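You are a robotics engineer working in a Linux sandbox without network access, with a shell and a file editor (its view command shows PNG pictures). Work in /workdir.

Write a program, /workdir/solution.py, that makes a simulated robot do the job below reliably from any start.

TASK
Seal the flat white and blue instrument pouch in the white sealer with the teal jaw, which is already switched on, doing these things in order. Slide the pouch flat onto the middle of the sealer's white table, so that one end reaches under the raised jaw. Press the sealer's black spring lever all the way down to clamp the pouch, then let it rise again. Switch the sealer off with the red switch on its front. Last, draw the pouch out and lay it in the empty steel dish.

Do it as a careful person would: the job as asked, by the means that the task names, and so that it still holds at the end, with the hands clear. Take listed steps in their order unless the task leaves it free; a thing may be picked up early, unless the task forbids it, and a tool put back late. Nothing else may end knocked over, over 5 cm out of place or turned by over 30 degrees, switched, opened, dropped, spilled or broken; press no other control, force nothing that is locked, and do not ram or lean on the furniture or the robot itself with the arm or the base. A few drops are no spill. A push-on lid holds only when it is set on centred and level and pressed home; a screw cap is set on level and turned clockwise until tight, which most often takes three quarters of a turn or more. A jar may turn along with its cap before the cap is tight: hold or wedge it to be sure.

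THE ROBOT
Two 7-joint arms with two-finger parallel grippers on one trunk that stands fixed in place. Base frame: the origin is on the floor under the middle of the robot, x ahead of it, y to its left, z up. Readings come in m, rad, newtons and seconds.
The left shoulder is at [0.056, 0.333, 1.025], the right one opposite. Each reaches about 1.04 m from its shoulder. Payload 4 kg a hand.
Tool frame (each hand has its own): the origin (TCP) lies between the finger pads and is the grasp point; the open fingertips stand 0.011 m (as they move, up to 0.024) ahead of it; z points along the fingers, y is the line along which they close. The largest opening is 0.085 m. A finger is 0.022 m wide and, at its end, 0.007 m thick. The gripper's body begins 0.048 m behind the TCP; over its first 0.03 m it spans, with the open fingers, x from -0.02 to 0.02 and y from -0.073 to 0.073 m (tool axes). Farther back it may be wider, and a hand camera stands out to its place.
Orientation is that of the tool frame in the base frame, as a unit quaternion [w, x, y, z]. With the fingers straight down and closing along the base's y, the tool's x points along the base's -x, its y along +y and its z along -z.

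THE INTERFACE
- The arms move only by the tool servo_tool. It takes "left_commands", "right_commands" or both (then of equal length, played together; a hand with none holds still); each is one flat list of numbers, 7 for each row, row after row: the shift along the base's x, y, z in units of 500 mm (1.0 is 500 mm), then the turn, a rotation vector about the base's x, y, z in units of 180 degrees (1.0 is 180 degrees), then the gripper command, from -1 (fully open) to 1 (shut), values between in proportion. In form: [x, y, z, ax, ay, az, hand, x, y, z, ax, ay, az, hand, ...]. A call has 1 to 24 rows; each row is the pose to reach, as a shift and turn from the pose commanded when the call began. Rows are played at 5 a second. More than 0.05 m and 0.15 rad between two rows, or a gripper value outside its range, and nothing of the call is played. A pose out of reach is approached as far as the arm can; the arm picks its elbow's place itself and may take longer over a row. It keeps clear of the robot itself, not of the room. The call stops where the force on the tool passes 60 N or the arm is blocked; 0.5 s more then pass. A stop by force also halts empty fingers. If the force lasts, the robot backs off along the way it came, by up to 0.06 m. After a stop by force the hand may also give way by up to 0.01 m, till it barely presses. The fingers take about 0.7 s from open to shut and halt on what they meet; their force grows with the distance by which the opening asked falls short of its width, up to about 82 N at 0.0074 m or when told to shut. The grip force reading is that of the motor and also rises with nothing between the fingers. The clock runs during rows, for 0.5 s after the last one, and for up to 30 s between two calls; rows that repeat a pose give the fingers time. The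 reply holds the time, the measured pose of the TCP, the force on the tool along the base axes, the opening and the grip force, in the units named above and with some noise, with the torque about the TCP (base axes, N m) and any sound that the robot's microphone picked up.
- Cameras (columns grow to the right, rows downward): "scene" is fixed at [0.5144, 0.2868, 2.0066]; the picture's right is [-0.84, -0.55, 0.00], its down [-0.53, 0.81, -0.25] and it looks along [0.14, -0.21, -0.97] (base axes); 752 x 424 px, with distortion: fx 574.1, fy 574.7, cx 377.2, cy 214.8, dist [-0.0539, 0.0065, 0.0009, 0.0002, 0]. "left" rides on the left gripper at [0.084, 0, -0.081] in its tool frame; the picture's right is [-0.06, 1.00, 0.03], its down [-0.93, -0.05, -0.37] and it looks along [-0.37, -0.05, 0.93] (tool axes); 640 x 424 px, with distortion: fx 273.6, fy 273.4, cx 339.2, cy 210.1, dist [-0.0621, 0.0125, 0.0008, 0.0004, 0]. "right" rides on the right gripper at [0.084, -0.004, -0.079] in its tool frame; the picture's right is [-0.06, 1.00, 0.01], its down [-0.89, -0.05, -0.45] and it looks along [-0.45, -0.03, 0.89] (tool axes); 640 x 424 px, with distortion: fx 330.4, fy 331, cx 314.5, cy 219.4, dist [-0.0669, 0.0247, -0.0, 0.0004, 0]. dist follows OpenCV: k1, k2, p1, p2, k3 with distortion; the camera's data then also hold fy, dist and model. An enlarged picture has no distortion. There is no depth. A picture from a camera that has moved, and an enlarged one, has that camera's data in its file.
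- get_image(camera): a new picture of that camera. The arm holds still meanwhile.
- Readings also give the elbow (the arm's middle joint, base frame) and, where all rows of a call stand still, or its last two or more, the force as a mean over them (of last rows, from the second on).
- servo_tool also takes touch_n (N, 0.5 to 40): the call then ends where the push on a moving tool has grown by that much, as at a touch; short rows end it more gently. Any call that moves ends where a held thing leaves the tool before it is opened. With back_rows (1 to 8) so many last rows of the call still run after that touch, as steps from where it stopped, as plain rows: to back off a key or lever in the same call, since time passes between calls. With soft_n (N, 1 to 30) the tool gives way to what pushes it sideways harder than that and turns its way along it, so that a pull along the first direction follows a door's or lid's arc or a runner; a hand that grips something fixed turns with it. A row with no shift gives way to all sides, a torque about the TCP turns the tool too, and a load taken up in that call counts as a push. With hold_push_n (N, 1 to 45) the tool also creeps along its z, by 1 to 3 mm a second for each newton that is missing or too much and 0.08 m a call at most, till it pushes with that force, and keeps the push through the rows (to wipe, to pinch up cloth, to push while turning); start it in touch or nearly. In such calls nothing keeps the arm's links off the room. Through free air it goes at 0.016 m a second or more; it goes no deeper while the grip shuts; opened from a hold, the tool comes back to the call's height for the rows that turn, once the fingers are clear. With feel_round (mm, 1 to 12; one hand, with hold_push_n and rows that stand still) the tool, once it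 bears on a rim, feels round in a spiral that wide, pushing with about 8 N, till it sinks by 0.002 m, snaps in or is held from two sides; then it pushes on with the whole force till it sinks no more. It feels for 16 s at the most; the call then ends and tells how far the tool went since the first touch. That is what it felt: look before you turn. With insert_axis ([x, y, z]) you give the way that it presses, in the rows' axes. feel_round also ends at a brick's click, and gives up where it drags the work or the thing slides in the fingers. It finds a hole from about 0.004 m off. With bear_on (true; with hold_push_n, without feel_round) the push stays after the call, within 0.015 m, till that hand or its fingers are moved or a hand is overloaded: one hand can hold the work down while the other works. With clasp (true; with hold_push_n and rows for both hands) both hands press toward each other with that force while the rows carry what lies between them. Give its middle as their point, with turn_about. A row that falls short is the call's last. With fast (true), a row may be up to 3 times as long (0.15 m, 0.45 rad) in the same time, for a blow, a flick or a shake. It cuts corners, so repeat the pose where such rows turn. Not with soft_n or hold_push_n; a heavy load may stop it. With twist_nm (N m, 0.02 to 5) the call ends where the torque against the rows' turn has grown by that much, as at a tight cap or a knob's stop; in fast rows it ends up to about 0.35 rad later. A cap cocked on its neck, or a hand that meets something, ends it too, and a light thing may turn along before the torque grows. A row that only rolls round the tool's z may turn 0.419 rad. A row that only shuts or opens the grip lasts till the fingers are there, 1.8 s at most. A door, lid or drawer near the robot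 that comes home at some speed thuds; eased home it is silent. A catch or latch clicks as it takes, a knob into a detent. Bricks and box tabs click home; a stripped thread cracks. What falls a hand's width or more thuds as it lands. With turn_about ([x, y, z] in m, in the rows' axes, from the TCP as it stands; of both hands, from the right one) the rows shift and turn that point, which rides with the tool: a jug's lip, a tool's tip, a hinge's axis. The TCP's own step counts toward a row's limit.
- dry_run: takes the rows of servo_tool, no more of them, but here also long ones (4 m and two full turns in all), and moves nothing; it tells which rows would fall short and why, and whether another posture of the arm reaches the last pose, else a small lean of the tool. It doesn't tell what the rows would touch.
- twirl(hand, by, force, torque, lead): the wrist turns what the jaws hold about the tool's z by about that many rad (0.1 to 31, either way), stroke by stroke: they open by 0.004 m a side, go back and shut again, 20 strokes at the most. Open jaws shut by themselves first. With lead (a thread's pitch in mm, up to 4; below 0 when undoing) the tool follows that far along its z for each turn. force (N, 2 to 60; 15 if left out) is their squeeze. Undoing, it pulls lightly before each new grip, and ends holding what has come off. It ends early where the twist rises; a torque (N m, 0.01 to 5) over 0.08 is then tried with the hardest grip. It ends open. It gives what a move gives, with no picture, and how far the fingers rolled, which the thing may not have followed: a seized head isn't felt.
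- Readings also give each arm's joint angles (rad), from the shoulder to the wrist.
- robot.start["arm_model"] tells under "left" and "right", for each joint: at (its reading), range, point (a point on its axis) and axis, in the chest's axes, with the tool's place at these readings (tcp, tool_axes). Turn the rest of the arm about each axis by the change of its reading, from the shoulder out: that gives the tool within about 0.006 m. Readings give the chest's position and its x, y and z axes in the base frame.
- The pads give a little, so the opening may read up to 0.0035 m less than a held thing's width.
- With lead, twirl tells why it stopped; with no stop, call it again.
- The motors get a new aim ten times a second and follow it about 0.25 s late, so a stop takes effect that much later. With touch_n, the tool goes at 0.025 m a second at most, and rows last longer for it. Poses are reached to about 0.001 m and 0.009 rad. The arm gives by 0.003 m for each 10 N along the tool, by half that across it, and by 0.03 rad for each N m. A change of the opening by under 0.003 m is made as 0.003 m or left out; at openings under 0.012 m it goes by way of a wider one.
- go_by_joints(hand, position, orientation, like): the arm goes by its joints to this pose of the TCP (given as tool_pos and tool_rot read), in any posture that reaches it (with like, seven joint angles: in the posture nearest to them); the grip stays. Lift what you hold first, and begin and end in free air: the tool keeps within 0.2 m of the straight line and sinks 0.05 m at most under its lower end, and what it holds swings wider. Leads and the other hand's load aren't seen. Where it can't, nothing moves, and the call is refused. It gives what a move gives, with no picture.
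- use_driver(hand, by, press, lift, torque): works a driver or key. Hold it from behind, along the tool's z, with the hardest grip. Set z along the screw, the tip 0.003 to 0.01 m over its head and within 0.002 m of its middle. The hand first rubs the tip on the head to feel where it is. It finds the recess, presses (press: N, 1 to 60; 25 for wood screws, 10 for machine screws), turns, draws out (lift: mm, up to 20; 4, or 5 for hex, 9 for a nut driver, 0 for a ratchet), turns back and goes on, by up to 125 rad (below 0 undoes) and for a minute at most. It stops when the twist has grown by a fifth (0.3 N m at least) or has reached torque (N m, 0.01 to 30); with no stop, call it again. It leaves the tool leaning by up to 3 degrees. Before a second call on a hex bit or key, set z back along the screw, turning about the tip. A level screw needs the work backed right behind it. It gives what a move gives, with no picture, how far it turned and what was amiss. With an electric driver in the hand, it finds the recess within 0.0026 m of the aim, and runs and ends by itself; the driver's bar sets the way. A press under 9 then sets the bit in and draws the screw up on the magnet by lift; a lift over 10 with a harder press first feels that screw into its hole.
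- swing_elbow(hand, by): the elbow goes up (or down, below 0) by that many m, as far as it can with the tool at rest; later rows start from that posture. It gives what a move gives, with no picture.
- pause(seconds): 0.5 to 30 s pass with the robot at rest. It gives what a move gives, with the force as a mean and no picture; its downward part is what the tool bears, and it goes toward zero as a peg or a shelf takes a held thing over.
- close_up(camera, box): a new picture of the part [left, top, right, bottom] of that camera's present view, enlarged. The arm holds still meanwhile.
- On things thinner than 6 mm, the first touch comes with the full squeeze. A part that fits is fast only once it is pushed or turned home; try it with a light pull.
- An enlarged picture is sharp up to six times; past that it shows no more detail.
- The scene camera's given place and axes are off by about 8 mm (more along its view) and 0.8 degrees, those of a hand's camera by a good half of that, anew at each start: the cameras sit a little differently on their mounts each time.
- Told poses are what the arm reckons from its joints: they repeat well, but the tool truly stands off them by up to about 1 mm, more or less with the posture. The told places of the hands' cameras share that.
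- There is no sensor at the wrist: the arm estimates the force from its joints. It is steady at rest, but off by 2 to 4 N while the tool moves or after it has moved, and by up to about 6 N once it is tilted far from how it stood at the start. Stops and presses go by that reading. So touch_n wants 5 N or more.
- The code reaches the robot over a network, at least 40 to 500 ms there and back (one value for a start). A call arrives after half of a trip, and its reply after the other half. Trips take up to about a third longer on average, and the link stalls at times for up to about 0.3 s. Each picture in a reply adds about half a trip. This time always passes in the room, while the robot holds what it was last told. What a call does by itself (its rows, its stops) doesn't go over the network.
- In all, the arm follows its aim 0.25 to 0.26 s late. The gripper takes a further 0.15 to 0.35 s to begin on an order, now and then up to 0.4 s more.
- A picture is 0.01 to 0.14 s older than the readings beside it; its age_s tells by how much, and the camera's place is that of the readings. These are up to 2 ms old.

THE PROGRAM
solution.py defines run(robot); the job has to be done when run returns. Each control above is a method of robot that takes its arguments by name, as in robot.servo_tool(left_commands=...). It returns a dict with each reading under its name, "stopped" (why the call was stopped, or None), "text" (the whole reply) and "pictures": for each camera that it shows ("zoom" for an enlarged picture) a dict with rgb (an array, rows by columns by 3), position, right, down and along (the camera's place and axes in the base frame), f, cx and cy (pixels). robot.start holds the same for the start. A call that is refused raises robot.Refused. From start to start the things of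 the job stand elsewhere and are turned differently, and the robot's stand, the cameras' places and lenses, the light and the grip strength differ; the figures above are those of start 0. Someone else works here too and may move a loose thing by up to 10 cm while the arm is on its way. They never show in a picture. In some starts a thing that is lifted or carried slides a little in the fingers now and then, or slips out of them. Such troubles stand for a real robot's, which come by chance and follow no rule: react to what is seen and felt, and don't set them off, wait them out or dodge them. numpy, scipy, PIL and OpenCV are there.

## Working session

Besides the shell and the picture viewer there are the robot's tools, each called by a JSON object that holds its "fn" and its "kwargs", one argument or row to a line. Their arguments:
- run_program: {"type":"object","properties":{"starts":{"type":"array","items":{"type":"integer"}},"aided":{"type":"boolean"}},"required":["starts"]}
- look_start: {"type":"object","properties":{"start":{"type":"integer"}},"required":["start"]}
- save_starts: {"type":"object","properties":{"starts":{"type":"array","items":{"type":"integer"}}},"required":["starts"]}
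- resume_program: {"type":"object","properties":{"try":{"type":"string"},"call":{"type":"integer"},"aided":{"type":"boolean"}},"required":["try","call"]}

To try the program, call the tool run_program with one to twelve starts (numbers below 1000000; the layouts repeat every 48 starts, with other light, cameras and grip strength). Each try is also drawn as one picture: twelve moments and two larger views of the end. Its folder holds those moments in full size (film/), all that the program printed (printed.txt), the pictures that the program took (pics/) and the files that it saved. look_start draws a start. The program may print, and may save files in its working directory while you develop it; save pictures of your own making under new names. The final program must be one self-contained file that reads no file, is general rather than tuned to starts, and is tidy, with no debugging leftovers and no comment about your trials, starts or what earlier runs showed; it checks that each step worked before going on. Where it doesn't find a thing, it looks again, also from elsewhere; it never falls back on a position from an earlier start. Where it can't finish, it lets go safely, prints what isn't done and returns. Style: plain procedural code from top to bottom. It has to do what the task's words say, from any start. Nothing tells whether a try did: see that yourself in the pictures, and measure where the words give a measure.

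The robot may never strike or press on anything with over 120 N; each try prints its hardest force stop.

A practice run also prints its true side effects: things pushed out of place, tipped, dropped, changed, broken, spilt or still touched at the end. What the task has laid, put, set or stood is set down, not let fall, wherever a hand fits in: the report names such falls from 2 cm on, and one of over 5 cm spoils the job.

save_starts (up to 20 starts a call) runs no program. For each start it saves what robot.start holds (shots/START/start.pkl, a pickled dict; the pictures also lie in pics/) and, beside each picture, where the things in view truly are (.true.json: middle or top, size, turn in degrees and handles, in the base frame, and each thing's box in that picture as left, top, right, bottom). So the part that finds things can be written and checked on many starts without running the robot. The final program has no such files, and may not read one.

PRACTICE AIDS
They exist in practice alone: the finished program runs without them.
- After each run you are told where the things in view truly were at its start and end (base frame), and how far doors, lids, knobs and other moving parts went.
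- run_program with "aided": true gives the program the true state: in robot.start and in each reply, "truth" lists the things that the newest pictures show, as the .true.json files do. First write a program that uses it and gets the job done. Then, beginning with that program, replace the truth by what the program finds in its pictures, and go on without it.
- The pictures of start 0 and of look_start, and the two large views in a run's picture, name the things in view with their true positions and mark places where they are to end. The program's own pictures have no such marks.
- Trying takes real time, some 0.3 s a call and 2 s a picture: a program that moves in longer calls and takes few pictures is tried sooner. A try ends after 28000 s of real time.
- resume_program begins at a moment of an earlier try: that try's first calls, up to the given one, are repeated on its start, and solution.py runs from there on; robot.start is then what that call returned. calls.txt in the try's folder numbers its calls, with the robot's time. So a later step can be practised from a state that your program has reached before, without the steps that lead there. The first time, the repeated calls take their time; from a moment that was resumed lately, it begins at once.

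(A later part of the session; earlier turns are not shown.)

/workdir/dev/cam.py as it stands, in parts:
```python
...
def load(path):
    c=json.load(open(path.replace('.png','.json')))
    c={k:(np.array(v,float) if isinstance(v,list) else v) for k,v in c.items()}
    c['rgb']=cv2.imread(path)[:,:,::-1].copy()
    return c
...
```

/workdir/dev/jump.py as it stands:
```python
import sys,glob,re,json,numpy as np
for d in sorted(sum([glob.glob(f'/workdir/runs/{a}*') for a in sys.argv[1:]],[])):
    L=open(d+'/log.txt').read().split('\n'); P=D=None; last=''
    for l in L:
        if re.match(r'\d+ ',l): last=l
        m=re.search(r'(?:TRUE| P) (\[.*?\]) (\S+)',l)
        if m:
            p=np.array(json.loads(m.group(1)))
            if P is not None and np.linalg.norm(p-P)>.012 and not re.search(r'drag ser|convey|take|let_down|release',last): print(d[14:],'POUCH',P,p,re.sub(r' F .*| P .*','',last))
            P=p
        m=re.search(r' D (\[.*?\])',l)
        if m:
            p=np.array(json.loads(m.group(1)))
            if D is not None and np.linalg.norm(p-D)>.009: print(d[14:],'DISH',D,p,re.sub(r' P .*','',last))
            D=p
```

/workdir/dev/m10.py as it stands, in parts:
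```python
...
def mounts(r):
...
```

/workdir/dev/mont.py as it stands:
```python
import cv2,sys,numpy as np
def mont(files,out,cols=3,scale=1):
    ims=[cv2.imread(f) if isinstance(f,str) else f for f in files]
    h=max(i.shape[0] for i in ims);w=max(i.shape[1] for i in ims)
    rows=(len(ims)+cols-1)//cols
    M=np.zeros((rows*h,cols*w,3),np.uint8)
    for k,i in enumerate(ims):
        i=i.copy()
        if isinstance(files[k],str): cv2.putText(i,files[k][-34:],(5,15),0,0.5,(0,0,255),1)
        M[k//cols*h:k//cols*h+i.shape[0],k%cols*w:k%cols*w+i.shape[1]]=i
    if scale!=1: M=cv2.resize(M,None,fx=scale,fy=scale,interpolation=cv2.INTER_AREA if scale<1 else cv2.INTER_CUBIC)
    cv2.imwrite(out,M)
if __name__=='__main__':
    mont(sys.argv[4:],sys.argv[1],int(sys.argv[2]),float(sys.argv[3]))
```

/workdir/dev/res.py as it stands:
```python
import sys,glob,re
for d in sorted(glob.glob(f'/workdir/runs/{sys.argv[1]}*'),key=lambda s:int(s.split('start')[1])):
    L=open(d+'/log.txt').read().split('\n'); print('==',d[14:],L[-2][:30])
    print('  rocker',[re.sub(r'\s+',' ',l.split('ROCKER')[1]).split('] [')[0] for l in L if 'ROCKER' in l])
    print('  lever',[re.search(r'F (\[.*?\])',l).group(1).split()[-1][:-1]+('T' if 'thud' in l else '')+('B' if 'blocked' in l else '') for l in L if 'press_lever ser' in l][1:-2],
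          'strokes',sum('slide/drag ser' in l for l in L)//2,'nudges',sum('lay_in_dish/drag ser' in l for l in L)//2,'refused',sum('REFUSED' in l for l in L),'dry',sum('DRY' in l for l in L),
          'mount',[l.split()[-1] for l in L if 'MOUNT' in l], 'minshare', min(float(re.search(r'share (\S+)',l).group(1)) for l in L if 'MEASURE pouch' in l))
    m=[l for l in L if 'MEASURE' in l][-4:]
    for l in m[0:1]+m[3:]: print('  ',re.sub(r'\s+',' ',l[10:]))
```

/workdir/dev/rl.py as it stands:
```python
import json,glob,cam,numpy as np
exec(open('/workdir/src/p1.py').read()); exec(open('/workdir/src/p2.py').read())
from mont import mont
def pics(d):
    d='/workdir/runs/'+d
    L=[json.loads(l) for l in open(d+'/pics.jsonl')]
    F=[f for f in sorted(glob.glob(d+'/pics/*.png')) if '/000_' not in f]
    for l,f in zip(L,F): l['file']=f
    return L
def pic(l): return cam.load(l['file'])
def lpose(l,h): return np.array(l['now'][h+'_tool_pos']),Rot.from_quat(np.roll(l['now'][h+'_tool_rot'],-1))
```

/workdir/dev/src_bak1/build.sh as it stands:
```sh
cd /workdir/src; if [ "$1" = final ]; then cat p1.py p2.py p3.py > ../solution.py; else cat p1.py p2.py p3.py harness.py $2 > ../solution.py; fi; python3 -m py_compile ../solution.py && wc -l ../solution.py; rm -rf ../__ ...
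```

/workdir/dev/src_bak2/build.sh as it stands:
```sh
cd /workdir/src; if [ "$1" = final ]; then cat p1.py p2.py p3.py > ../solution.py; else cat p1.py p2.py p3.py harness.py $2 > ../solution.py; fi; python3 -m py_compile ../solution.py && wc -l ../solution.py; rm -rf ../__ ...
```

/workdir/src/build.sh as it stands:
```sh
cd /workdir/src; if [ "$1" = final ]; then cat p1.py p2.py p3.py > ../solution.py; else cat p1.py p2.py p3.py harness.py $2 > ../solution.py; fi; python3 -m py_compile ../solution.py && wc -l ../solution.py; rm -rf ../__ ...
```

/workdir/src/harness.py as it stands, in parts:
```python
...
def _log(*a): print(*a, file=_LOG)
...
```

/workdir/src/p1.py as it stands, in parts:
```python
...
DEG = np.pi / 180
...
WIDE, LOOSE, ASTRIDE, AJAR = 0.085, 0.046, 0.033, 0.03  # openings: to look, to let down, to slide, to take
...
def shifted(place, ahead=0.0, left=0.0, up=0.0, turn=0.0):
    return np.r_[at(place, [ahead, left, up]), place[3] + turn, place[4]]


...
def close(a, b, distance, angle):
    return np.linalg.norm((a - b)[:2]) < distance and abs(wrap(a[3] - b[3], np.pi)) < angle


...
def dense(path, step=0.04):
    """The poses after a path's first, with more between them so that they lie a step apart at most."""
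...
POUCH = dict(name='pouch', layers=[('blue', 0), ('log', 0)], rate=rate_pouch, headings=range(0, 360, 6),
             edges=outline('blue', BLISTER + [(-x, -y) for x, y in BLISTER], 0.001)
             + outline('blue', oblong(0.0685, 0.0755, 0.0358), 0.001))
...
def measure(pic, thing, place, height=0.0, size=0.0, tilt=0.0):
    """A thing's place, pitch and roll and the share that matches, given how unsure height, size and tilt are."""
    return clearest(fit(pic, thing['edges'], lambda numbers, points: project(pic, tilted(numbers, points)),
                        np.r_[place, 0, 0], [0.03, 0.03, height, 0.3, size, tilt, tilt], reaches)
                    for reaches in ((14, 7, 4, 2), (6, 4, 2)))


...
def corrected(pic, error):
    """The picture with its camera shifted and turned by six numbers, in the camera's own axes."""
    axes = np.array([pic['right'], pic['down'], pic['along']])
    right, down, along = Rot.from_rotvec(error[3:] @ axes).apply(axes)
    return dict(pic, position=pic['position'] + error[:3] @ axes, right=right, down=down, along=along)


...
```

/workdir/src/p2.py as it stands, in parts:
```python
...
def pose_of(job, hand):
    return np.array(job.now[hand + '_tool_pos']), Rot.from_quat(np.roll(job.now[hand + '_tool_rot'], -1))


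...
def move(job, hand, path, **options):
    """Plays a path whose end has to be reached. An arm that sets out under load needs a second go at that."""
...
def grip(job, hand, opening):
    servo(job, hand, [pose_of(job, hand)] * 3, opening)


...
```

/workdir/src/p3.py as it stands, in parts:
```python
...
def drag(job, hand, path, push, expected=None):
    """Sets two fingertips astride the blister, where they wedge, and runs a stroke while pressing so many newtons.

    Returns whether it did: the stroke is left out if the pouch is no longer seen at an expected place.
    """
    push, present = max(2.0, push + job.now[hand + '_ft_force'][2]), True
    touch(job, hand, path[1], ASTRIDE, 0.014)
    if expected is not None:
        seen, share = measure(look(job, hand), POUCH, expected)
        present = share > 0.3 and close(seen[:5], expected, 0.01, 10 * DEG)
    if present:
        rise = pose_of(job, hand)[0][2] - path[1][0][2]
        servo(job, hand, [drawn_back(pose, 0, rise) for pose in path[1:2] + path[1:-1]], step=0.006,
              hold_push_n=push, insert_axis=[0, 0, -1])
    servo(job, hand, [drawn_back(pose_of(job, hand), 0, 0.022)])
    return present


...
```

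```bash
cd /workdir; for s in 26 35 32 28; do echo == $s; grep -A1 "drag/look" runs/036_start$s/log.txt | grep MEASURE | cut -c17-140; done; python3 dev/res.py 036 | grep -E "==|lever" | cut -c1-200
```

```text
== 26
 [0.5862 0.3579 0.8621] hd -131.4 sc 1.005 tilt 0.0 0.0 share 0.88 err [ 0.2 -0.1  0.1] -0.4
 [0.583  0.2444 0.8621] hd -144.0 sc 1.006 tilt 0.0 0.0 share 0.90 err [0.  0.4 0.1] -0.0
 [0.581  0.1505 0.8621] hd -158.5 sc 1.006 tilt 0.0 0.0 share 0.94 err [-0.   0.5  0.1] -0.5
 [0.5787 0.0547 0.8621] hd -178.1 sc 1.006 tilt 0.0 0.0 share 0.86 err [-0.3 -0.3  0.1] -0.1
 [0.7822 0.2082 0.912 ] hd 184.8 sc 0.997 tilt 0.0 0.0 share 0.45 err [ 0.2  0.2 -0. ] 0.8
 [0.8191 0.2122 0.912 ] hd 184.1 sc 0.997 tilt 0.0 0.0 share 0.45 err [ 0.1  0.2 -0. ] 0.1
 [0.8312 0.213  0.912 ] hd 183.8 sc 0.994 tilt 0.0 0.0 share 0.44 err [ 0.2 -0.  -0. ] 0.8
 [0.8366 0.2118 0.912 ] hd 183.9 sc 0.995 tilt 0.0 0.0 share 0.47 err [-0.4 -0.2 -0. ] 0.9
 [0.7966 0.2083 0.912 ] hd 185.0 sc 0.994 tilt 0.0 0.0 share 0.46 err [ 0.6  0.3 -0. ] -0.0
== 35
 [0.5969 0.0388 0.8515] hd 84.0 sc 1.005 tilt 0.0 0.0 share 0.91 err [-0.1  0.8 -0.5] 0.0
 [0.5882 0.0533 0.8515] hd 61.7 sc 1.003 tilt 0.0 0.0 share 0.88 err [-0.8  0.3 -0.5] -0.3
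 [0.5746 0.0652 0.8515] hd 26.6 sc 1.003 tilt 0.0 0.0 share 0.93 err [ 0.6  0.2 -0.5] -0.4
 [0.5754 0.0618 0.8515] hd 13.6 sc 1.005 tilt 0.0 0.0 share 0.91 err [ 0.4 -0.2 -0.5] 0.6
 [0.8014 0.193  0.9015] hd -1.0 sc 0.998 tilt 0.0 0.0 share 0.76 err [ 0.4  0.  -0.5] 0.0
 [0.8436 0.1922 0.9015] hd -0.3 sc 0.996 tilt 0.0 0.0 share 0.74 err [ 0.6  0.2 -0.5] -0.3
 [0.8542 0.1918 0.9015] hd -0.5 sc 0.997 tilt 0.0 0.0 share 0.76 err [ 0.2 -0.2  0.5] -0.5
 [0.8081 0.1921 0.9015] hd -1.7 sc 0.996 tilt 0.0 0.0 share 0.76 err [ 0.1  0.1 -0.5] 0.3
== 32
 [0.5963 0.4224 0.8642] hd -137.3 sc 0.999 tilt 0.0 0.0 share 0.85 err [0.3 0.4 1.2] -0.3
 [0.5972 0.2873 0.8642] hd -149.7 sc 0.997 tilt 0.0 0.0 share 0.95 err [0.2 0.3 0.2] 0.3
 [0.593  0.173  0.8642] hd -163.0 sc 0.998 tilt 0.0 0.0 share 0.96 err [ 1.  -0.   0.2] -0.0
 [0.5917 0.0636 0.8642] hd -176.5 sc 0.999 tilt 0.0 0.0 share 0.91 err [0.7 0.6 0.2] 0.5
 [0.8021 0.2472 0.914 ] hd 183.4 sc 0.987 tilt 0.0 0.0 share 0.50 err [ 0.1  0.2 -0. ] 0.4
 [0.8434 0.2513 0.914 ] hd 183.9 sc 0.988 tilt 0.0 0.0 share 0.49 err [-0.6  0.3 -0. ] -0.1
 [0.8525 0.2512 0.914 ] hd 184.9 sc 0.984 tilt 0.0 0.0 share 0.47 err [ 0.5  0.2 -0. ] 0.9
 [0.8052 0.2489 0.914 ] hd 184.6 sc 0.988 tilt 0.0 0.0 share 0.50 err [ 0.2 -0.1  1. ] 0.6
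== 28
 [0.6003 0.0514 0.8565] hd 181.2 sc 1.008 tilt 0.0 0.0 share 0.95 err [-0.7  1.4 -0.5] 0.2
 [0.559  0.0643 0.8565] hd 178.2 sc 1.008 tilt 0.0 0.0 share 0.92 err [-1.   1.3 -0.5] 0.2
 [0.8292 0.1453 0.9067] hd 180.7 sc 1.000 tilt 0.0 0.0 share 0.47 err [ 1.2  2.3 -0.3] -0.3
 [0.8586 0.1455 0.9067] hd 180.9 sc 1.003 tilt 0.0 0.0 share 0.51 err [ 0.6  1.5 -0.3] -0.1
 [0.8707 0.1462 0.9067] hd 180.9 sc 1.001 tilt 0.0 0.0 share 0.51 err [ 0.7  1.2 -0.3] -0.1
 [0.8779 0.1461 0.9067] hd 180.7 sc 1.001 tilt 0.0 0.0 share 0.51 err [ 0.9  1.1 -0.3] -0.3
 [0.8451 0.1472 0.9067] hd 180.7 sc 1.000 tilt 0.0 0.0 share 0.50 err [ 0.1  1.2 -0.3] -0.3
== 036_start26 cpu 22.848586896
  lever ['10.1', '31.6T', '7.4'] strokes 9 nudges 0 refused 0 dry 0 mount ['1.00', '1.00'] minshare 0.44
== 036_start28 cpu 21.186625079
  lever ['10.7', '15.0TB'] strokes 7 nudges 0 refused 3 dry 1 mount ['1.00', '1.00'] minshare 0.47
== 036_start32 cpu 20.227226953000002
  lever ['9.2', '12.8TB'] strokes 8 nudges 0 refused 1 dry 0 mount ['1.00', '1.00'] minshare 0.47
== 036_start35 cpu 22.052325349
  lever ['12.3', '19.9TB', '4.8'] strokes 9 nudges 0 refused 1 dry 0 mount ['1.00', '1.00'] minshare 0.74
```

```bash
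cd /workdir; python3 dev/jump.py 036 | cut -c1-220; ls runs/036_start26/pics | head -8; ls runs/036_start26/pics | wc -l; head -c 600 runs/036_start26/pics/$(ls runs/036_start26/pics | grep json | sed -n 12p); cat dev/m10.py | head -30; grep -c . runs/036_start26/pics.jsonl
```

```text
036_start28 POUCH [0.575 0.126 0.862] [0.601 0.05  0.862] 30 measure_counter/feel_edge/feel_edge ser l 80.5 [0.413, 0.2495, 0.8899]
000_left.json
000_left.png
000_right.json
000_right.png
000_scene.json
000_scene.png
004_scene.json
004_scene.png
92
{"position": [0.68, -0.3264, 2.2281], "right": [0.9946, 0.1038, 0.0], "down": [0.0984, -0.9429, -0.3183], "along": [-0.0331, 0.3166, -0.948], "f": 557.2, "cx": 365.7, "cy": 213.6, "fy": 559.2, "dist": [0.0057, 0.0093, -0.0007, 0.0002, 0], "model": "radial", "age_s": 0.019}from rl import *
import re,pickle,os
def mounts(r):
    M={'scene':np.zeros(6)}; last=None; best={}
    for l in open(f'/workdir/runs/{r}/log.txt'):
        m=re.search(r'get_image (left|right)',l)
        if m: last=m.group(1)
        if 'MOUNT' in l:
            v=[float(x) for x in re.findall(r'-?\d+\.\d*',l)]
            if v[6]>best.get(last,0): best[last]=v[6]; M[last]=np.r_[np.array(v[:3])/1000,np.array(v[3:6])*DEG]
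    return M
def data(runs,key='slide'):
    out=[]
    for r in runs:
        M=mounts(r); seen=set()
        for l in pics(r):
            if l['cam']!='scene' and (key in l['where'] or 'in_dish/look' in l['where'] and l['cam']=='right'):
                t=l['truth']['instrument pouch']
                if t['tilt']>10 or tuple(t['centre']) in seen: continue
                seen.add(tuple(t['centre']))
                p=corrected(pic(l),M[l['cam']]); P=np.array(t['centre'][:2]+[t['centre'][2]-.0047,(t['yaw']+90)*DEG,1])
                g=search(p,POUCH,P,(.01,.01)); P=facing(P,g[3]); out.append((r,l['n'],l['where'],p,P,t['tilt']))
    return out
def model(sh=.0365,x0=.068,x1=.076,gy=0,gx=0,z=.001):
    B=[(x+gx*np.sign(x)*(abs(x)>.05),y+gy*(y>0)) for x,y in BLISTER]
    return dict(POUCH,edges=outline('blue', B + [(-x, -y) for x, y in B], z)+ outline('blue', oblong(x0,x1,sh), 0.001))
if __name__=='__main__':
    D=data(['014_start0','014_start1','014_start3','014_start6','011_start31'])
    pickle.dump(D,open('/tmp/D.pkl','wb'))
    # residual per edge point
43
```

```bash
cd /workdir/dev; cat rl.py; cat > t1.py <<'E'
from m10 import *
rng=np.random.default_rng(0); res=[]
for r in ['036_start26','036_start35','036_start32','036_start28']:
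    M=mounts(r)
    for l in pics(r):
        if 'drag/look' not in l['where']: continue
        t=l['truth']['instrument pouch']; p=corrected(pic(l),M[l['cam']])
        P=np.array(t['centre'][:2]+[t['centre'][2]-.0047,(t['yaw']+90)*DEG,1])
        for i in range(8):
            d=rng.uniform(.015,.1); a=rng.uniform(0,6.3); E=shifted(P,d*np.cos(a),d*np.sin(a))
            seen,share=measure(p,POUCH,E); res.append((d,share,close(seen[:5],E,.01,10*DEG)))
res=np.array(res); c=res[:,2]>0
print(len(res),'close',c.sum(),'shares of close',np.sort(res[c,1]).round(2)[-10:])
E
python3 t1.py
```

```text
import json,glob,cam,numpy as np
exec(open('/workdir/src/p1.py').read()); exec(open('/workdir/src/p2.py').read())
from mont import mont
def pics(d):
    d='/workdir/runs/'+d
    L=[json.loads(l) for l in open(d+'/pics.jsonl')]
    F=[f for f in sorted(glob.glob(d+'/pics/*.png')) if '/000_' not in f]
    for l,f in zip(L,F): l['file']=f
    return L
def pic(l): return cam.load(l['file'])
def lpose(l,h): return np.array(l['now'][h+'_tool_pos']),Rot.from_quat(np.roll(l['now'][h+'_tool_rot'],-1))
256 close 175 shares of close [0.28 0.28 0.28 0.3  0.32 0.33 0.35 0.38 0.39 0.39]
```

```bash
cd /workdir; sed -i 's/present = share > 0.3 and/present = share > 0.35 and/' src/p3.py; for s in 0 1 2 3 4 5 6 8; do python3 - <<E
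import pickle
try:
    s=pickle.load(open('/workdir/shots/$s/start.pkl','rb')); print($s, s['left_tool_pos'])
except Exception as e: print($s, e)
E
done
```

```text
0 [0.3768, 0.2633, 1.1844]
1 [0.3777, 0.263, 1.1858]
2 [0.3283, 0.1829, 1.1845]
3 [0.2625, 0.6157, 1.1896]
4 [0.4033, 0.2212, 1.1775]
5 [0.3315, 0.1777, 1.1891]
6 [0.2984, 0.2294, 1.2599]
8 [0.3025, 0.5828, 1.2072]
```

```bash
cd /workdir; cat > src/x4.py <<'E'

_convey = convey
_K = [0]
def convey(job, path, step):
    drop = {0.3768: 0.9, 0.3777: 1.9, 0.3283: 2.55, 0.2625: 2.8, 0.4033: 5.4, 0.3315: 6.5, 0.2984: 6.99, 0.3025: 5.2}.get(round(job.robot.start['left_tool_pos'][0], 4), 2.7)
    for pose in path:
        if _K[0] == int(drop):
            h = job.held.hand; D = dense([pose_of(job, h), pose], 0.003)
            move(job, h, [D[int((drop % 1) * len(D))]], step=step)
            _log('DROP'); grip(job, h, WIDE); job.robot.pause(seconds=1.5); grip(job, h, 0)
        _K[0] += 1
        _convey(job, [pose], step)
E
sh src/build.sh dev x4.py
```

```text
1095 ../solution.py
```

{"fn": "run_program", "kwargs": {
  "starts": [0,1,2,3,4,5,6,8],
  "aided": true
}}

```text
start 0: the program ran to its end; ended at 530 s after 261 calls; force stops 0; side effects: none; picture: runs/037_start0/film.png
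truly, at the start (base frame, m): instrument pouch middle [0.515, 0.252, 0.864], turned -170.0 degrees; sealer table top [0.842, 0.283, 0.909], turned -88.0 degrees; sealer lever middle [0.903, 0.285, 0.985], turned to -0.0 degrees (shut 0.0, open 28.0); pouch sealer power switch middle [0.736, 0.205, 0.888], turned to 12.0 degrees (shut -12.0, open 12.0); instrument dish middle [0.586, -0.22, 0.867], turned 100.0 degrees; autoclave start button middle [0.57, 0.562, 1.029], slid to -0.0 (shut 0.0, open 0.003); autoclave power switch middle [0.565, 0.612, 1.029], turned to -12.0 degrees (shut -12.0, open 12.0); autoclave vent valve middle [0.561, 0.586, 0.944], turned to 0.0 degrees (shut 0.0, open 90.0)
truly, at the end (base frame, m): instrument pouch middle [0.584, -0.22, 0.868], turned -170.0 degrees; sealer table top [0.842, 0.283, 0.909], turned -88.0 degrees; sealer lever middle [0.903, 0.285, 0.985], turned to -0.0 degrees (shut 0.0, open 28.0); pouch sealer power switch middle [0.736, 0.205, 0.887], turned to -12.0 degrees (shut -12.0, open 12.0); instrument dish middle [0.586, -0.22, 0.867], turned 100.0 degrees; sponge middle [0.687, -0.355, 0.876]
truly, parts that move: sealer lever turns from 0 (shut) to 28 (open) degrees: -0 at the start, -0 to 27.4 on the way, -0 at the end; pouch sealer power switch turns from -12 (shut) to 12 (open) degrees: 12 at the start, -12 to 12 on the way, -12 at the end; autoclave start button slides from 0 (shut) to 3 (open) mm: -0 at the start, -0 to -0 on the way, -0 at the end; autoclave power switch turns from -12 (shut) to 12 (open) degrees: -12 at the start, -12 to -12 on the way, -12 at the end; autoclave vent valve turns from 0 (shut) to 90 (open) degrees: 0 at the start, 0 to 0 on the way, 0 at the end; cleaning drawer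 slides from 0 (shut) to 450 (open) mm: 0 at the start, 0 to 0 on the way, 0 at the end; ultrasonic bath lid turns from 0 (shut) to 100 (open) degrees: -0 at the start, -0 to -0 on the way, -0 at the end; glove drawer slides from 0 (shut) to 450 (open) mm: 0 at the start, 0 to 0 on the way, 0 at the end
seal_pouch: the pouch slipped out of the fingers

start 1: the program ran to its end; ended at 442 s after 229 calls; force stops 0; side effects: none; picture: runs/037_start1/film.png
truly, at the start (base frame, m): instrument pouch middle [0.619, 0.289, 0.866], turned 104.0 degrees; sealer table top [0.84, 0.122, 0.911], turned -92.0 degrees; sealer lever middle [0.901, 0.12, 0.987], turned to -0.0 degrees (shut 0.0, open 28.0); pouch sealer power switch middle [0.728, 0.051, 0.89], turned to 12.0 degrees (shut -12.0, open 12.0); instrument dish middle [0.534, -0.153, 0.869], turned -72.0 degrees; autoclave start button middle [0.636, 0.481, 1.031], slid to -0.0 (shut 0.0, open 0.003); autoclave power switch middle [0.637, 0.531, 1.031], turned to -12.0 degrees (shut -12.0, open 12.0); autoclave vent valve middle [0.63, 0.506, 0.946], turned to 0.0 degrees (shut 0.0, open 90.0)
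truly, at the end (base frame, m): instrument pouch middle [0.529, -0.158, 0.87], turned 18.0 degrees; sealer table top [0.84, 0.122, 0.911], turned -92.0 degrees; sealer lever middle [0.901, 0.12, 0.987], turned to -0.0 degrees (shut 0.0, open 28.0); pouch sealer power switch middle [0.729, 0.051, 0.889], turned to -12.0 degrees (shut -12.0, open 12.0); instrument dish middle [0.534, -0.154, 0.869], turned -72.0 degrees; autoclave start button middle [0.636, 0.481, 1.031], slid to -0.0 (shut 0.0, open 0.003); autoclave power switch middle [0.637, 0.531, 1.031], turned to -12.0 degrees (shut -12.0, open 12.0); autoclave vent valve middle [0.63, 0.506, 0.946], turned to 0.0 degrees (shut 0.0, open 90.0)
truly, parts that move: sealer lever turns from 0 (shut) to 28 (open) degrees: -0 at the start, -0 to 27.4 on the way, -0 at the end; pouch sealer power switch turns from -12 (shut) to 12 (open) degrees: 12 at the start, -12 to 12 on the way, -12 at the end; autoclave start button slides from 0 (shut) to 3 (open) mm: -0 at the start, -0 to -0 on the way, -0 at the end; autoclave power switch turns from -12 (shut) to 12 (open) degrees: -12 at the start, -12 to -12 on the way, -12 at the end; autoclave vent valve turns from 0 (shut) to 90 (open) degrees: 0 at the start, 0 to 0 on the way, 0 at the end; cleaning drawer slides from 0 (shut) to 450 (open) mm: 0 at the start, 0 to 0 on the way, 0 at the end; ultrasonic bath lid turns from 0 (shut) to 100 (open) degrees: -0 at the start, -0 to -0 on the way, -0 at the end; ultrasonic bath start button slides from 0 (shut) to 3 (open) mm: -0 at the start, -0 to -0 on the way, -0 at the end

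start 2: the program ran to its end; ended at 381 s after 186 calls; force stops 0; side effects: none; picture: runs/037_start2/film.png
truly, at the start (base frame, m): instrument pouch middle [0.564, 0.156, 0.864], turned -80.0 degrees; sealer table top [0.846, 0.212, 0.909], turned -90.0 degrees; sealer lever middle [0.907, 0.212, 0.984], turned to -0.0 degrees (shut 0.0, open 28.0); pouch sealer power switch middle [0.738, 0.136, 0.887], turned to 12.0 degrees (shut -12.0, open 12.0); instrument dish middle [0.581, -0.047, 0.867], turned 83.0 degrees
truly, at the end (base frame, m): instrument pouch middle [0.573, -0.044, 0.868], turned -7.0 degrees; sealer table top [0.847, 0.212, 0.909], turned -90.0 degrees; sealer lever middle [0.908, 0.212, 0.984], turned to -0.0 degrees (shut 0.0, open 28.0); pouch sealer power switch middle [0.738, 0.136, 0.887], turned to -12.0 degrees (shut -12.0, open 12.0); instrument dish middle [0.581, -0.046, 0.867], turned 83.0 degrees; autoclave vent valve middle [0.634, 0.513, 0.944], turned to 0.0 degrees (shut 0.0, open 90.0)
truly, parts that move: sealer lever turns from 0 (shut) to 28 (open) degrees: -0 at the start, -0 to 27.3 on the way, -0 at the end; pouch sealer power switch turns from -12 (shut) to 12 (open) degrees: 12 at the start, -12 to 12 on the way, -12 at the end; autoclave vent valve turns from 0 (shut) to 90 (open) degrees: 0 at the start, 0 to 0 on the way, 0 at the end; cleaning drawer slides from 0 (shut) to 450 (open) mm: 0 at the start, 0 to 0 on the way, 0 at the end; autoclave door turns from 0 (shut) to 105 (open) degrees: 0 at the start, 0 to 0 on the way, 0 at the end; glove drawer slides from 0 (shut) to 450 (open) mm: 0 at the start, 0 to 0 on the way, 0 at the end; ultrasonic bath start button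 slides from 0 (shut) to 3 (open) mm: -0 at the start, -0 to -0 on the way, -0 at the end; ultrasonic bath lid turns from 0 (shut) to 100 (open) degrees: -0 at the start, -0 to -0 on the way, -0 at the end

start 3: the program ran to its end; ended at 825 s after 383 calls; force stops 0; side effects: none; picture: runs/037_start3/film.png
truly, at the start (base frame, m): instrument pouch middle [0.634, 0.341, 0.87], turned -173.0 degrees; sealer table top [0.861, 0.229, 0.916], turned -87.0 degrees; sealer lever middle [0.922, 0.231, 0.991], turned to -0.0 degrees (shut 0.0, open 28.0); instrument dish middle [0.582, -0.206, 0.874], turned 8.0 degrees; autoclave power switch middle [0.604, 0.613, 1.035], turned to -12.0 degrees (shut -12.0, open 12.0); autoclave start button middle [0.607, 0.563, 1.036], slid to -0.0 (shut 0.0, open 0.003); autoclave vent valve middle [0.599, 0.587, 0.951], turned to 0.0 degrees (shut 0.0, open 90.0); autoclave door middle [0.611, 0.788, 1.007], turned to 0.0 degrees (shut 0.0, open 105.0)
truly, at the end (base frame, m): instrument pouch middle [0.813, 0.226, 0.92], turned -89.0 degrees; sealer table top [0.861, 0.229, 0.916], turned -87.0 degrees; sealer lever middle [0.922, 0.231, 0.991], turned to -0.0 degrees (shut 0.0, open 28.0); pouch sealer power switch middle [0.756, 0.149, 0.893], turned to -12.0 degrees (shut -12.0, open 12.0); instrument dish middle [0.582, -0.206, 0.874], turned 8.0 degrees; sponge middle [0.699, -0.329, 0.882]; autoclave vent valve middle [0.599, 0.587, 0.951], turned to 0.0 degrees (shut 0.0, open 90.0)
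truly, parts that move: sealer lever turns from 0 (shut) to 28 (open) degrees: -0 at the start, -0 to 19.5 on the way, -0 at the end; autoclave power switch turns from -12 (shut) to 12 (open) degrees: -12 at the start, -12 to -12 on the way, -12 at the end; autoclave start button slides from 0 (shut) to 3 (open) mm: -0 at the start, -0 to -0 on the way, -0 at the end; autoclave vent valve turns from 0 (shut) to 90 (open) degrees: 0 at the start, 0 to 0 on the way, 0 at the end; autoclave door turns from 0 (shut) to 105 (open) degrees: 0 at the start, 0 to 0 on the way, 0 at the end; pouch sealer power switch turns from -12 (shut) to 12 (open) degrees: 12 at the start, -12 to 12 on the way, -12 at the end; cleaning drawer slides from 0 (shut) to 450 (open) mm: 0 at the start, 0 to 0 on the way, 0 at the end; ultrasonic bath lid turns from 0 (shut) to 100 (open) degrees: -0 at the start, -0 to -0 on the way, -0 at the end
lay_in_dish: the dish is not clear in the hand camera
lay_in_dish: the dish is not clear in the hand camera
lay_in_dish: the dish is not clear in the hand camera
lay_in_dish: the dish is not clear in the hand camera
lay_in_dish: the dish is not clear in the hand camera
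lay_in_dish: the dish is not clear in the hand camera
Not done: laying the pouch in the dish

start 4: the program ran to its end; ended at 584 s after 287 calls; force stops 0; side effects: none; picture: runs/037_start4/film.png
truly, at the start (base frame, m): instrument pouch middle [0.586, -0.019, 0.858], turned 74.0 degrees; sealer table top [0.859, 0.172, 0.903], turned -92.0 degrees; sealer lever middle [0.92, 0.17, 0.979], turned to -0.0 degrees (shut 0.0, open 28.0); pouch sealer power switch middle [0.749, 0.1, 0.882], turned to 12.0 degrees (shut -12.0, open 12.0); instrument dish middle [0.617, -0.211, 0.861], turned -104.0 degrees; autoclave start button middle [0.63, 0.523, 1.023], slid to -0.0 (shut 0.0, open 0.003); autoclave power switch middle [0.63, 0.573, 1.023], turned to -12.0 degrees (shut -12.0, open 12.0)
truly, at the end (base frame, m): instrument pouch middle [0.621, -0.203, 0.862], turned 166.0 degrees; sealer table top [0.859, 0.172, 0.903], turned -92.0 degrees; sealer lever middle [0.92, 0.17, 0.979], turned to -0.0 degrees (shut 0.0, open 28.0); pouch sealer power switch middle [0.749, 0.1, 0.881], turned to -12.0 degrees (shut -12.0, open 12.0); instrument dish middle [0.62, -0.204, 0.861], turned -104.0 degrees; autoclave vent valve middle [0.624, 0.548, 0.938], turned to 0.0 degrees (shut 0.0, open 90.0); sponge middle [0.708, -0.405, 0.87]
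truly, parts that move: sealer lever turns from 0 (shut) to 28 (open) degrees: -0 at the start, -0 to 19.7 on the way, -0 at the end; pouch sealer power switch turns from -12 (shut) to 12 (open) degrees: 12 at the start, -12 to 12 on the way, -12 at the end; autoclave start button slides from 0 (shut) to 3 (open) mm: -0 at the start, -0 to -0 on the way, -0 at the end; autoclave power switch turns from -12 (shut) to 12 (open) degrees: -12 at the start, -12 to -12 on the way, -12 at the end; autoclave vent valve turns from 0 (shut) to 90 (open) degrees: 0 at the start, 0 to 0 on the way, 0 at the end; cleaning drawer slides from 0 (shut) to 450 (open) mm: 0 at the start, 0 to 0 on the way, 0 at the end; ultrasonic bath lid turns from 0 (shut) to 100 (open) degrees: -0 at the start, -0 to -0 on the way, -0 at the end; ultrasonic bath start button slides from 0 (shut) to 3 (open) mm: -0 at the start, -0 to -0 on the way, -0 at the end
lay_in_dish: the pouch slipped out of the fingers
lay_in_dish: the fingers missed the pouch

start 5: the program ran to its end; ended at 358 s after 179 calls; force stops 0; side effects: none; picture: runs/037_start5/film.png
truly, at the start (base frame, m): instrument pouch middle [0.564, 0.137, 0.869], turned -92.0 degrees; sealer table top [0.823, 0.138, 0.914], turned -76.0 degrees; sealer lever middle [0.882, 0.153, 0.99], turned to -0.0 degrees (shut 0.0, open 28.0); pouch sealer power switch middle [0.736, 0.038, 0.893], turned to 12.0 degrees (shut -12.0, open 12.0); instrument dish middle [0.568, -0.107, 0.872], turned 18.0 degrees; autoclave start button middle [0.553, 0.489, 1.034], slid to -0.0 (shut 0.0, open 0.003); autoclave power switch middle [0.547, 0.539, 1.034], turned to -12.0 degrees (shut -12.0, open 12.0)
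truly, at the end (base frame, m): instrument pouch middle [0.568, -0.106, 0.873], turned -71.0 degrees; sealer table top [0.823, 0.138, 0.914], turned -76.0 degrees; sealer lever middle [0.882, 0.153, 0.99], turned to -0.0 degrees (shut 0.0, open 28.0); pouch sealer power switch middle [0.736, 0.038, 0.892], turned to -12.0 degrees (shut -12.0, open 12.0); instrument dish middle [0.568, -0.107, 0.872], turned 18.0 degrees; autoclave vent valve middle [0.544, 0.513, 0.949], turned to 0.0 degrees (shut 0.0, open 90.0); sponge middle [0.673, -0.396, 0.881]
truly, parts that move: sealer lever turns from 0 (shut) to 28 (open) degrees: -0 at the start, -0 to 18.5 on the way, -0 at the end; pouch sealer power switch turns from -12 (shut) to 12 (open) degrees: 12 at the start, -12 to 12 on the way, -12 at the end; autoclave start button slides from 0 (shut) to 3 (open) mm: -0 at the start, -0 to -0 on the way, -0 at the end; autoclave power switch turns from -12 (shut) to 12 (open) degrees: -12 at the start, -12 to -12 on the way, -12 at the end; autoclave vent valve turns from 0 (shut) to 90 (open) degrees: 0 at the start, 0 to 0 on the way, 0 at the end; autoclave door turns from 0 (shut) to 105 (open) degrees: 0 at the start, 0 to 0 on the way, 0 at the end; cleaning drawer slides from 0 (shut) to 450 (open) mm: 0 at the start, 0 to 0 on the way, 0 at the end; ultrasonic bath lid turns from 0 (shut) to 100 (open) degrees: -0 at the start, -0 to -0 on the way, -0 at the end
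lay_in_dish: the pouch slipped out of the fingers

start 6: the program ran to its end; ended at 403 s after 193 calls; force stops 0; side effects: none; picture: runs/037_start6/film.png
truly, at the start (base frame, m): instrument pouch middle [0.579, 0.127, 0.861], turned -31.0 degrees; sealer table top [0.856, 0.273, 0.906], turned -84.0 degrees; sealer lever middle [0.917, 0.279, 0.981], turned to -0.0 degrees (shut 0.0, open 28.0); pouch sealer power switch middle [0.756, 0.188, 0.884], turned to 12.0 degrees (shut -12.0, open 12.0); instrument dish middle [0.606, -0.137, 0.864], turned 118.0 degrees
truly, at the end (base frame, m): instrument pouch middle [0.601, -0.141, 0.865], turned -151.0 degrees; sealer table top [0.856, 0.273, 0.906], turned -84.0 degrees; sealer lever middle [0.917, 0.279, 0.981], turned to -0.0 degrees (shut 0.0, open 28.0); pouch sealer power switch middle [0.756, 0.188, 0.884], turned to -12.0 degrees (shut -12.0, open 12.0); instrument dish middle [0.606, -0.137, 0.864], turned 118.0 degrees; autoclave vent valve middle [0.576, 0.618, 0.941], turned to 0.0 degrees (shut 0.0, open 90.0)
truly, parts that move: sealer lever turns from 0 (shut) to 28 (open) degrees: -0 at the start, -0 to 27.4 on the way, -0 at the end; pouch sealer power switch turns from -12 (shut) to 12 (open) degrees: 12 at the start, -12 to 12 on the way, -12 at the end; autoclave start button slides from 0 (shut) to 3 (open) mm: -0 at the start, -0 to -0 on the way, -0 at the end; autoclave power switch turns from -12 (shut) to 12 (open) degrees: -12 at the start, -12 to -12 on the way, -12 at the end; autoclave vent valve turns from 0 (shut) to 90 (open) degrees: 0 at the start, 0 to 0 on the way, 0 at the end; cleaning drawer slides from 0 (shut) to 450 (open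) mm: 0 at the start, 0 to 0 on the way, 0 at the end; ultrasonic bath lid turns from 0 (shut) to 100 (open) degrees: -0 at the start, -0 to -0 on the way, -0 at the end; ultrasonic bath start button slides from 0 (shut) to 3 (open) mm: -0 at the start, -0 to -0 on the way, -0 at the end
lay_in_dish: the pouch slipped out of the fingers

start 8: the program ran to its end; ended at 255 s after 129 calls; force stops 0; side effects: sealer bar was not taken as far as it goes; picture: runs/037_start8/film.png
truly, at the start (base frame, m): instrument pouch middle [0.682, 0.311, 0.862], turned 23.0 degrees; sealer table top [0.886, 0.089, 0.907], turned -97.0 degrees; sealer lever middle [0.947, 0.081, 0.982], turned to -0.0 degrees (shut 0.0, open 28.0); pouch sealer power switch middle [0.77, 0.027, 0.886], turned to 12.0 degrees (shut -12.0, open 12.0); instrument dish middle [0.654, -0.303, 0.865], turned 148.0 degrees; autoclave power switch middle [0.694, 0.509, 1.027], turned to -12.0 degrees (shut -12.0, open 12.0); autoclave start button middle [0.688, 0.459, 1.027], slid to -0.0 (shut 0.0, open 0.003)
truly, at the end (base frame, m): instrument pouch middle [0.652, 0.407, 0.862], turned 24.0 degrees; sealer table top [0.886, 0.089, 0.907], turned -97.0 degrees; sealer lever middle [0.947, 0.081, 0.982], turned to -0.0 degrees (shut 0.0, open 28.0); instrument dish middle [0.654, -0.303, 0.865], turned 148.0 degrees; sponge middle [0.635, -0.431, 0.874]; autoclave start button middle [0.689, 0.459, 1.027], slid to -0.0 (shut 0.0, open 0.003); autoclave power switch middle [0.694, 0.509, 1.027], turned to -12.0 degrees (shut -12.0, open 12.0)
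truly, parts that move: sealer lever turns from 0 (shut) to 28 (open) degrees: -0 at the start, -0 to -0 on the way, -0 at the end; pouch sealer power switch turns from -12 (shut) to 12 (open) degrees: 12 at the start, 12 to 12 on the way, 12 at the end; autoclave power switch turns from -12 (shut) to 12 (open) degrees: -12 at the start, -12 to -12 on the way, -12 at the end; autoclave start button slides from 0 (shut) to 3 (open) mm: -0 at the start, -0 to -0 on the way, -0 at the end; cleaning drawer slides from 0 (shut) to 450 (open) mm: 0 at the start, 0 to 0 on the way, 0 at the end; autoclave vent valve turns from 0 (shut) to 90 (open) degrees: 0 at the start, 0 to 0 on the way, 0 at the end; ultrasonic bath lid turns from 0 (shut) to 100 (open) degrees: -0 at the start, -0 to -0 on the way, -0 at the end; glove drawer slides from 0 (shut) to 450 (open) mm: 0 at the start, 0 to 0 on the way, 0 at the end
measure_counter: the touches on the counter's edge are not in line
seal_pouch: the left hand was stopped (stopped in row 1 (left hand): the arm was blocked (hand on something outside); the commanded pose is now the measured one)
seal_pouch: the left hand was stopped (stopped in row 1 (left hand): the arm was blocked (hand on something outside); the commanded pose is now the measured one)
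seal_pouch: the left hand was stopped (stopped in row 1 (left hand): the arm was blocked; the commanded pose is now the measured one)
seal_pouch: the left hand was stopped (stopped in row 1 (left hand): the arm was blocked (hand on something outside); the commanded pose is now the measured one)
seal_pouch: the left hand was stopped (stopped in row 1 (left hand): the arm was blocked (hand on something outside); the commanded pose is now the measured one)
seal_pouch: the left hand was stopped (stopped in row 1 (left hand): the arm was blocked (hand on something outside); the commanded pose is now the measured one)
Not done: sealing the pouch, switching the sealer off, laying the pouch in the dish
```

```bash
cd /workdir; grep -E "feel_edge ser|EDGE" runs/037_start8/log.txt | cut -c1-250 | head -24; echo; grep -B6 -A6 -m1 "hand on something" runs/037_start8/log.txt | cut -c1-260; echo ===== 3; grep -A3 "aim_at_dish/look" runs/037_start3/log.txt | cut -c1-200 | head -20; grep MOUNT runs/037_start3/log.txt
```

```text
21 measure_counter/feel_edge/feel_edge ser l 50.6 [0.3547, 0.1203, 0.889] F [5.4, 0.3, -0.2] o 0.0 54.3 q [0.6, 0.3, -0.1, 2.1, 0.3, 0.6, -0.9]  
22 measure_counter/feel_edge/feel_edge ser l 55.5 [0.3898, 0.12, 0.8694] F [2.0, -1.1, 2.4] o 0.0 53.9 q [0.6, 0.4, -0.1, 2.1, 0.3, 0.6, -0.9]  stopped in row 20 (left hand): the force on the tool changed by as much as was asked; the commanded pose n
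23 measure_counter/feel_edge/feel_edge ser l 56.9 [0.3693, 0.1204, 0.9392] F [1.7, -1.6, -0.9] o 0.0 54.4 q [0.5, 0.2, -0.2, 2.0, 0.2, 0.8, -0.8]  
25 measure_counter/feel_edge/feel_edge ser l 59.0 [0.3552, 0.0398, 0.8888] F [3.7, -1.2, 1.0] o 0.0 54.7 q [0.7, 0.4, -0.2, 2.0, 0.3, 0.7, -1.1]  
26 measure_counter/feel_edge/feel_edge ser l 64.2 [0.3995, 0.0402, 0.8694] F [2.6, 0.6, 1.0] o 0.0 54.1 q [0.7, 0.5, -0.2, 1.9, 0.3, 0.7, -1.0]  
27 measure_counter/feel_edge/feel_edge ser l 69.3 [0.4647, 0.0396, 0.8689] F [0.1, 1.7, -0.1] o 0.0 54.4 q [0.6, 0.6, -0.1, 1.7, 0.3, 0.7, -0.9]  
28 measure_counter/feel_edge/feel_edge ser l 72.7 [0.4927, 0.0396, 0.8691] F [0.0, -0.9, 0.7] o 0.0 53.7 q [0.5, 0.6, -0.2, 1.7, 0.3, 0.8, -0.9]  stopped in row 13 (left hand): the force on the tool changed by as much as was asked; the commanded pose
29 measure_counter/feel_edge/feel_edge ser l 74.0 [0.4725, 0.0401, 0.9391] F [3.7, 0.9, -3.0] o 0.0 54.7 q [0.6, 0.5, -0.2, 1.6, 0.2, 0.9, -0.8]  
31 measure_counter/feel_edge/feel_edge ser l 76.2 [0.4525, -0.0403, 0.8888] F [3.6, 2.0, 3.1] o 0.0 54.9 q [0.7, 0.6, -0.2, 1.5, 0.3, 0.9, -1.0]  
32 measure_counter/feel_edge/feel_edge ser l 81.0 [0.4834, -0.0398, 0.8692] F [2.1, 1.0, 1.7] o 0.0 54.5 q [0.7, 0.7, -0.2, 1.5, 0.3, 0.9, -1.0]  stopped in row 20 (left hand): the force on the tool changed by as much as was asked; the commanded pose
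33 measure_counter/feel_edge/feel_edge ser l 82.4 [0.4634, -0.0398, 0.9394] F [3.2, 0.6, -0.9] o 0.0 54.6 q [0.7, 0.6, -0.2, 1.5, 0.3, 1.0, -1.0]  
41 measure_counter/feel_edge/feel_edge ser l 96.6 [0.3557, 0.119, 0.8885] F [2.8, -2.6, 1.9] o 0.0 54.9 q [0.5, 0.3, -0.2, 2.1, 0.3, 0.6, -1.0]  
42 measure_counter/feel_edge/feel_edge ser l 101.8 [0.3995, 0.1202, 0.8697] F [3.2, 2.1, 1.8] o 0.0 54.2 q [0.5, 0.4, -0.2, 2.1, 0.3, 0.6, -0.9]  
43 measure_counter/feel_edge/feel_edge ser l 107.0 [0.4649, 0.1204, 0.8688] F [1.9, -0.3, -1.8] o 0.0 54.4 q [0.4, 0.5, -0.2, 1.9, 0.3, 0.6, -0.8]  
44 measure_counter/feel_edge/feel_edge ser l 110.9 [0.5022, 0.1204, 0.8692] F [0.7, -0.9, -0.4] o 0.0 54.4 q [0.3, 0.5, -0.2, 1.8, 0.3, 0.7, -0.8]  stopped in row 15 (left hand): the force on the tool changed by as much as was asked; the commanded po
45 measure_counter/feel_edge/feel_edge ser l 112.3 [0.482, 0.1201, 0.9394] F [3.7, -0.8, 0.0] o 0.0 54.2 q [0.3, 0.4, -0.3, 1.7, 0.3, 0.9, -0.7]  
47 measure_counter/feel_edge/feel_edge ser l 114.4 [0.462, 0.0395, 0.8888] F [2.6, -0.5, 1.5] o 0.0 54.5 q [0.5, 0.5, -0.2, 1.7, 0.3, 0.8, -0.9]  
48 measure_counter/feel_edge/feel_edge ser l 119.2 [0.4926, 0.0404, 0.8692] F [1.4, -0.4, -0.3] o 0.0 54.2 q [0.5, 0.6, -0.2, 1.7, 0.3, 0.8, -0.9]  stopped in row 20 (left hand): the force on the tool changed by as much as was asked; the commanded po
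49 measure_counter/feel_edge/feel_edge ser l 120.6 [0.4729, 0.0404, 0.94] F [2.3, -0.2, 0.3] o 0.0 54.6 q [0.5, 0.5, -0.2, 1.6, 0.3, 0.9, -0.9]  
51 measure_counter/feel_edge/feel_edge ser l 122.7 [0.4521, -0.0407, 0.888] F [2.3, 1.2, 2.6] o 0.0 54.4 q [0.7, 0.6, -0.2, 1.5, 0.3, 0.9, -1.0]  
52 measure_counter/feel_edge/feel_edge ser l 127.4 [0.4832, -0.0395, 0.8689] F [0.7, 0.4, 0.8] o 0.0 54.3 q [0.7, 0.7, -0.2, 1.5, 0.3, 0.9, -1.0]  stopped in row 19 (left hand): the force on the tool changed by as much as was asked; the commanded pos
53 measure_counter/feel_edge/feel_edge ser l 128.8 [0.4629, -0.0391, 0.9393] F [4.0, -0.1, -1.3] o 0.0 54.5 q [0.7, 0.6, -0.2, 1.5, 0.3, 1.0, -1.0]  
   EDGE [ 0.503  0.     0.857 -0.116  1.   ] hd -6.7

   MEASURE pouch [0.6788 0.3198 0.8572] hd 120.3 sc 1.009 tilt 0.0 0.0 share 0.25 err [ 26.8 -87.2   0.2] 6.3
72 seal_pouch/insert_pouch/bring_to_edge/slide/drag ser l 169.3 [0.6828, 0.3109, 0.9019] F [3.9, 1.2, -1.4] o 0.0332 0.0 q [0.1, 0.9, 0.1, 1.0, -0.1, 1.3, 1.2]  
74 seal_pouch/insert_pouch/bring_to_edge/slide/ready_stroke ser l 171.3 [0.6825, 0.3112, 0.9543] F [4.1, -1.4, 1.2] o 0.0848 0.0 q [0.1, 0.8, 0.1, 0.9, -0.1, 1.4, 1.2]  
75 seal_pouch/insert_pouch/bring_to_edge/slide/look get_image left P [0.652, 0.407, 0.862] 114.0 0 [0.857, 0.866] D [0.654, -0.303, 0.865] 148.0
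   MEASURE pouch [0.6525 0.4071 0.8572] hd 113.8 sc 1.004 tilt 0.0 0.0 share 0.99 err [0.5 0.1 0.2] -0.2
77 seal_pouch/insert_pouch/bring_to_edge/slide/ready_stroke ser l 174.0 [0.6574, 0.3838, 0.954] F [11.6, -26.3, -0.2] o 0.0853 0.3 q [-0.1, 0.8, 0.1, 1.0, -0.0, 1.4, 1.4]  
78 seal_pouch/insert_pouch/bring_to_edge/slide/ready_stroke ser l 175.5 [0.6579, 0.3802, 0.956] F [6.1, -0.4, 0.4] o 0.0848 0.0 q [-0.1, 0.8, 0.0, 1.0, -0.1, 1.4, 1.3]  stopped in row 1 (left hand): the arm was blocked (hand on something outside); the commande
79 stand_clear/park ser l 176.9 [0.6576, 0.3792, 1.0715] F [4.1, -3.3, -0.6] o 0.0848 0.0 q [-0.1, 0.8, 0.0, 0.7, -0.1, 1.7, 1.3]  
80 stand_clear/park ser l 179.7 [0.2894, 0.4114, 1.1481] F [5.3, -0.6, -2.1] o 0.0848 0.0 q [-0.2, -0.2, 0.1, 1.7, 0.0, 1.6, 1.5]  
81 seal_pouch/insert_pouch/find/look get_image scene P [0.652, 0.407, 0.862] 114.0 0 [0.857, 0.866] D [0.654, -0.303, 0.865] 148.0
82 seal_pouch/insert_pouch/find/look_closely close_up scene P [0.652, 0.407, 0.862] 114.0 0 [0.857, 0.866] D [0.654, -0.303, 0.865] 148.0
   MEASURE dish [ 0.6469 -0.2951  0.8572] hd 149.2 sc 0.996 tilt 0.0 0.0 share 0.92 err [-7.1  7.9  0.2] 1.2
83 seal_pouch/insert_pouch/locate_pouch/find/look get_image scene P [0.652, 0.407, 0.862] 114.0 0 [0.857, 0.866] D [0.654, -0.303, 0.865] 148.0
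===== 3
175 lay_in_dish/aim_at_dish/look get_image right P [0.442, 0.238, 0.999] 92.0 52 [0.929, 1.069] D [0.582, -0.206, 0.874] 8.0
   MEASURE dish [0.5817 0.2661 0.8651] hd 161.0 sc 1.092 tilt 0.0 0.0 share 0.26 err [-3.000e-01  4.721e+02 -9.000e-01] -27.0
176 lay_in_dish/aim_at_dish/convey/convey ser r 399.9 [0.4451, 0.1505, 1.0664] F [0.3, 0.8, -0.9] o 0.0011 13.6 q [0.8, 0.5, 0.3, 1.4, 2.3, -1.1, -0.2]  
      TRUE [0.443, 0.209, 0.998] 92.0 52 [0.928, 1.068] intool [-0.  4. 90.]
177 lay_in_dish/aim_at_dish/look get_image right P [0.443, 0.209, 0.998] 92.0 52 [0.928, 1.068] D [0.582, -0.206, 0.874] 8.0
   MEASURE dish [0.5839 0.2394 0.8651] hd 161.7 sc 1.078 tilt 0.0 0.0 share 0.29 err [  1.9 445.4  -0.9] -26.3
178 lay_in_dish/aim_at_dish/convey/convey ser r 402.2 [0.4148, 0.1794, 1.0678] F [0.7, -1.1, -1.1] o 0.0011 14.1 q [0.9, 0.5, 0.3, 1.4, 2.3, -1.0, -0.3]  
      TRUE [0.413, 0.238, 0.999] 92.0 52 [0.929, 1.069] intool [-1.  4. 90.]
179 lay_in_dish/aim_at_dish/look get_image right P [0.413, 0.238, 0.998] 92.0 52 [0.928, 1.068] D [0.582, -0.206, 0.874] 8.0
   MEASURE dish [0.564  0.2136 0.8651] hd 239.3 sc 1.136 tilt 0.0 0.0 share 0.21 err [-18.  419.6  -0.9] 51.3
180 lay_in_dish/aim_at_dish/convey/convey ser r 404.5 [0.4731, 0.1819, 1.0665] F [-0.6, 0.7, -1.6] o 0.0011 13.8 q [0.8, 0.6, 0.3, 1.2, 2.3, -1.1, -0.3]  
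      TRUE [0.471, 0.239, 0.998] 92.0 52 [0.927, 1.068] intool [-0.  3. 89.]
181 lay_in_dish/aim_at_dish/look get_image right P [0.471, 0.239, 0.997] 92.0 52 [0.927, 1.068] D [0.582, -0.206, 0.874] 8.0
   MEASURE dish [0.3971 0.284  0.8651] hd 92.2 sc 1.033 tilt 0.0 0.0 share 0.85 err [-184.9  490.    -0.9] 84.2
182 lay_in_dish/aim_at_dish/convey/convey ser r 407.4 [0.3983, 0.2588, 1.0668] F [0.4, -0.7, -1.2] o 0.0011 13.8 q [1.0, 0.6, 0.3, 1.3, 2.4, -1.0, -0.4]  
      TRUE [0.397, 0.317, 0.998] 91.0 52 [0.928, 1.068] intool [-1.  3. 90.]
183 lay_in_dish/aim_at_dish/look get_image right P [0.397, 0.317, 0.998] 91.0 52 [0.928, 1.068] D [0.582, -0.206, 0.874] 8.0
   MEASURE dish [0.539  0.3017 0.8651] hd 91.9 sc 1.243 tilt 0.0 0.0 share 0.59 err [-43.  507.7  -0.9] 83.9
184 stand_clear ser r 413.4 [0.5645, 0.1741, 1.0356] F [-0.4, 0.6, -1.0] o 0.0011 13.3 q [0.9, 0.5, 0.3, 1.6, 1.9, -0.3, -0.3]  
      TRUE [0.61, 0.231, 0.984] 53.0 38 [0.927, 1.04] intool [-1.  4. 89.]
   MOUNT [1.4 0.8 0.4] [-0.05 -0.03 -0.2 ] share 1.00
   MOUNT [ 2.9 -1.7 -2.2] [0.04 0.45 0.19] share 0.98
```

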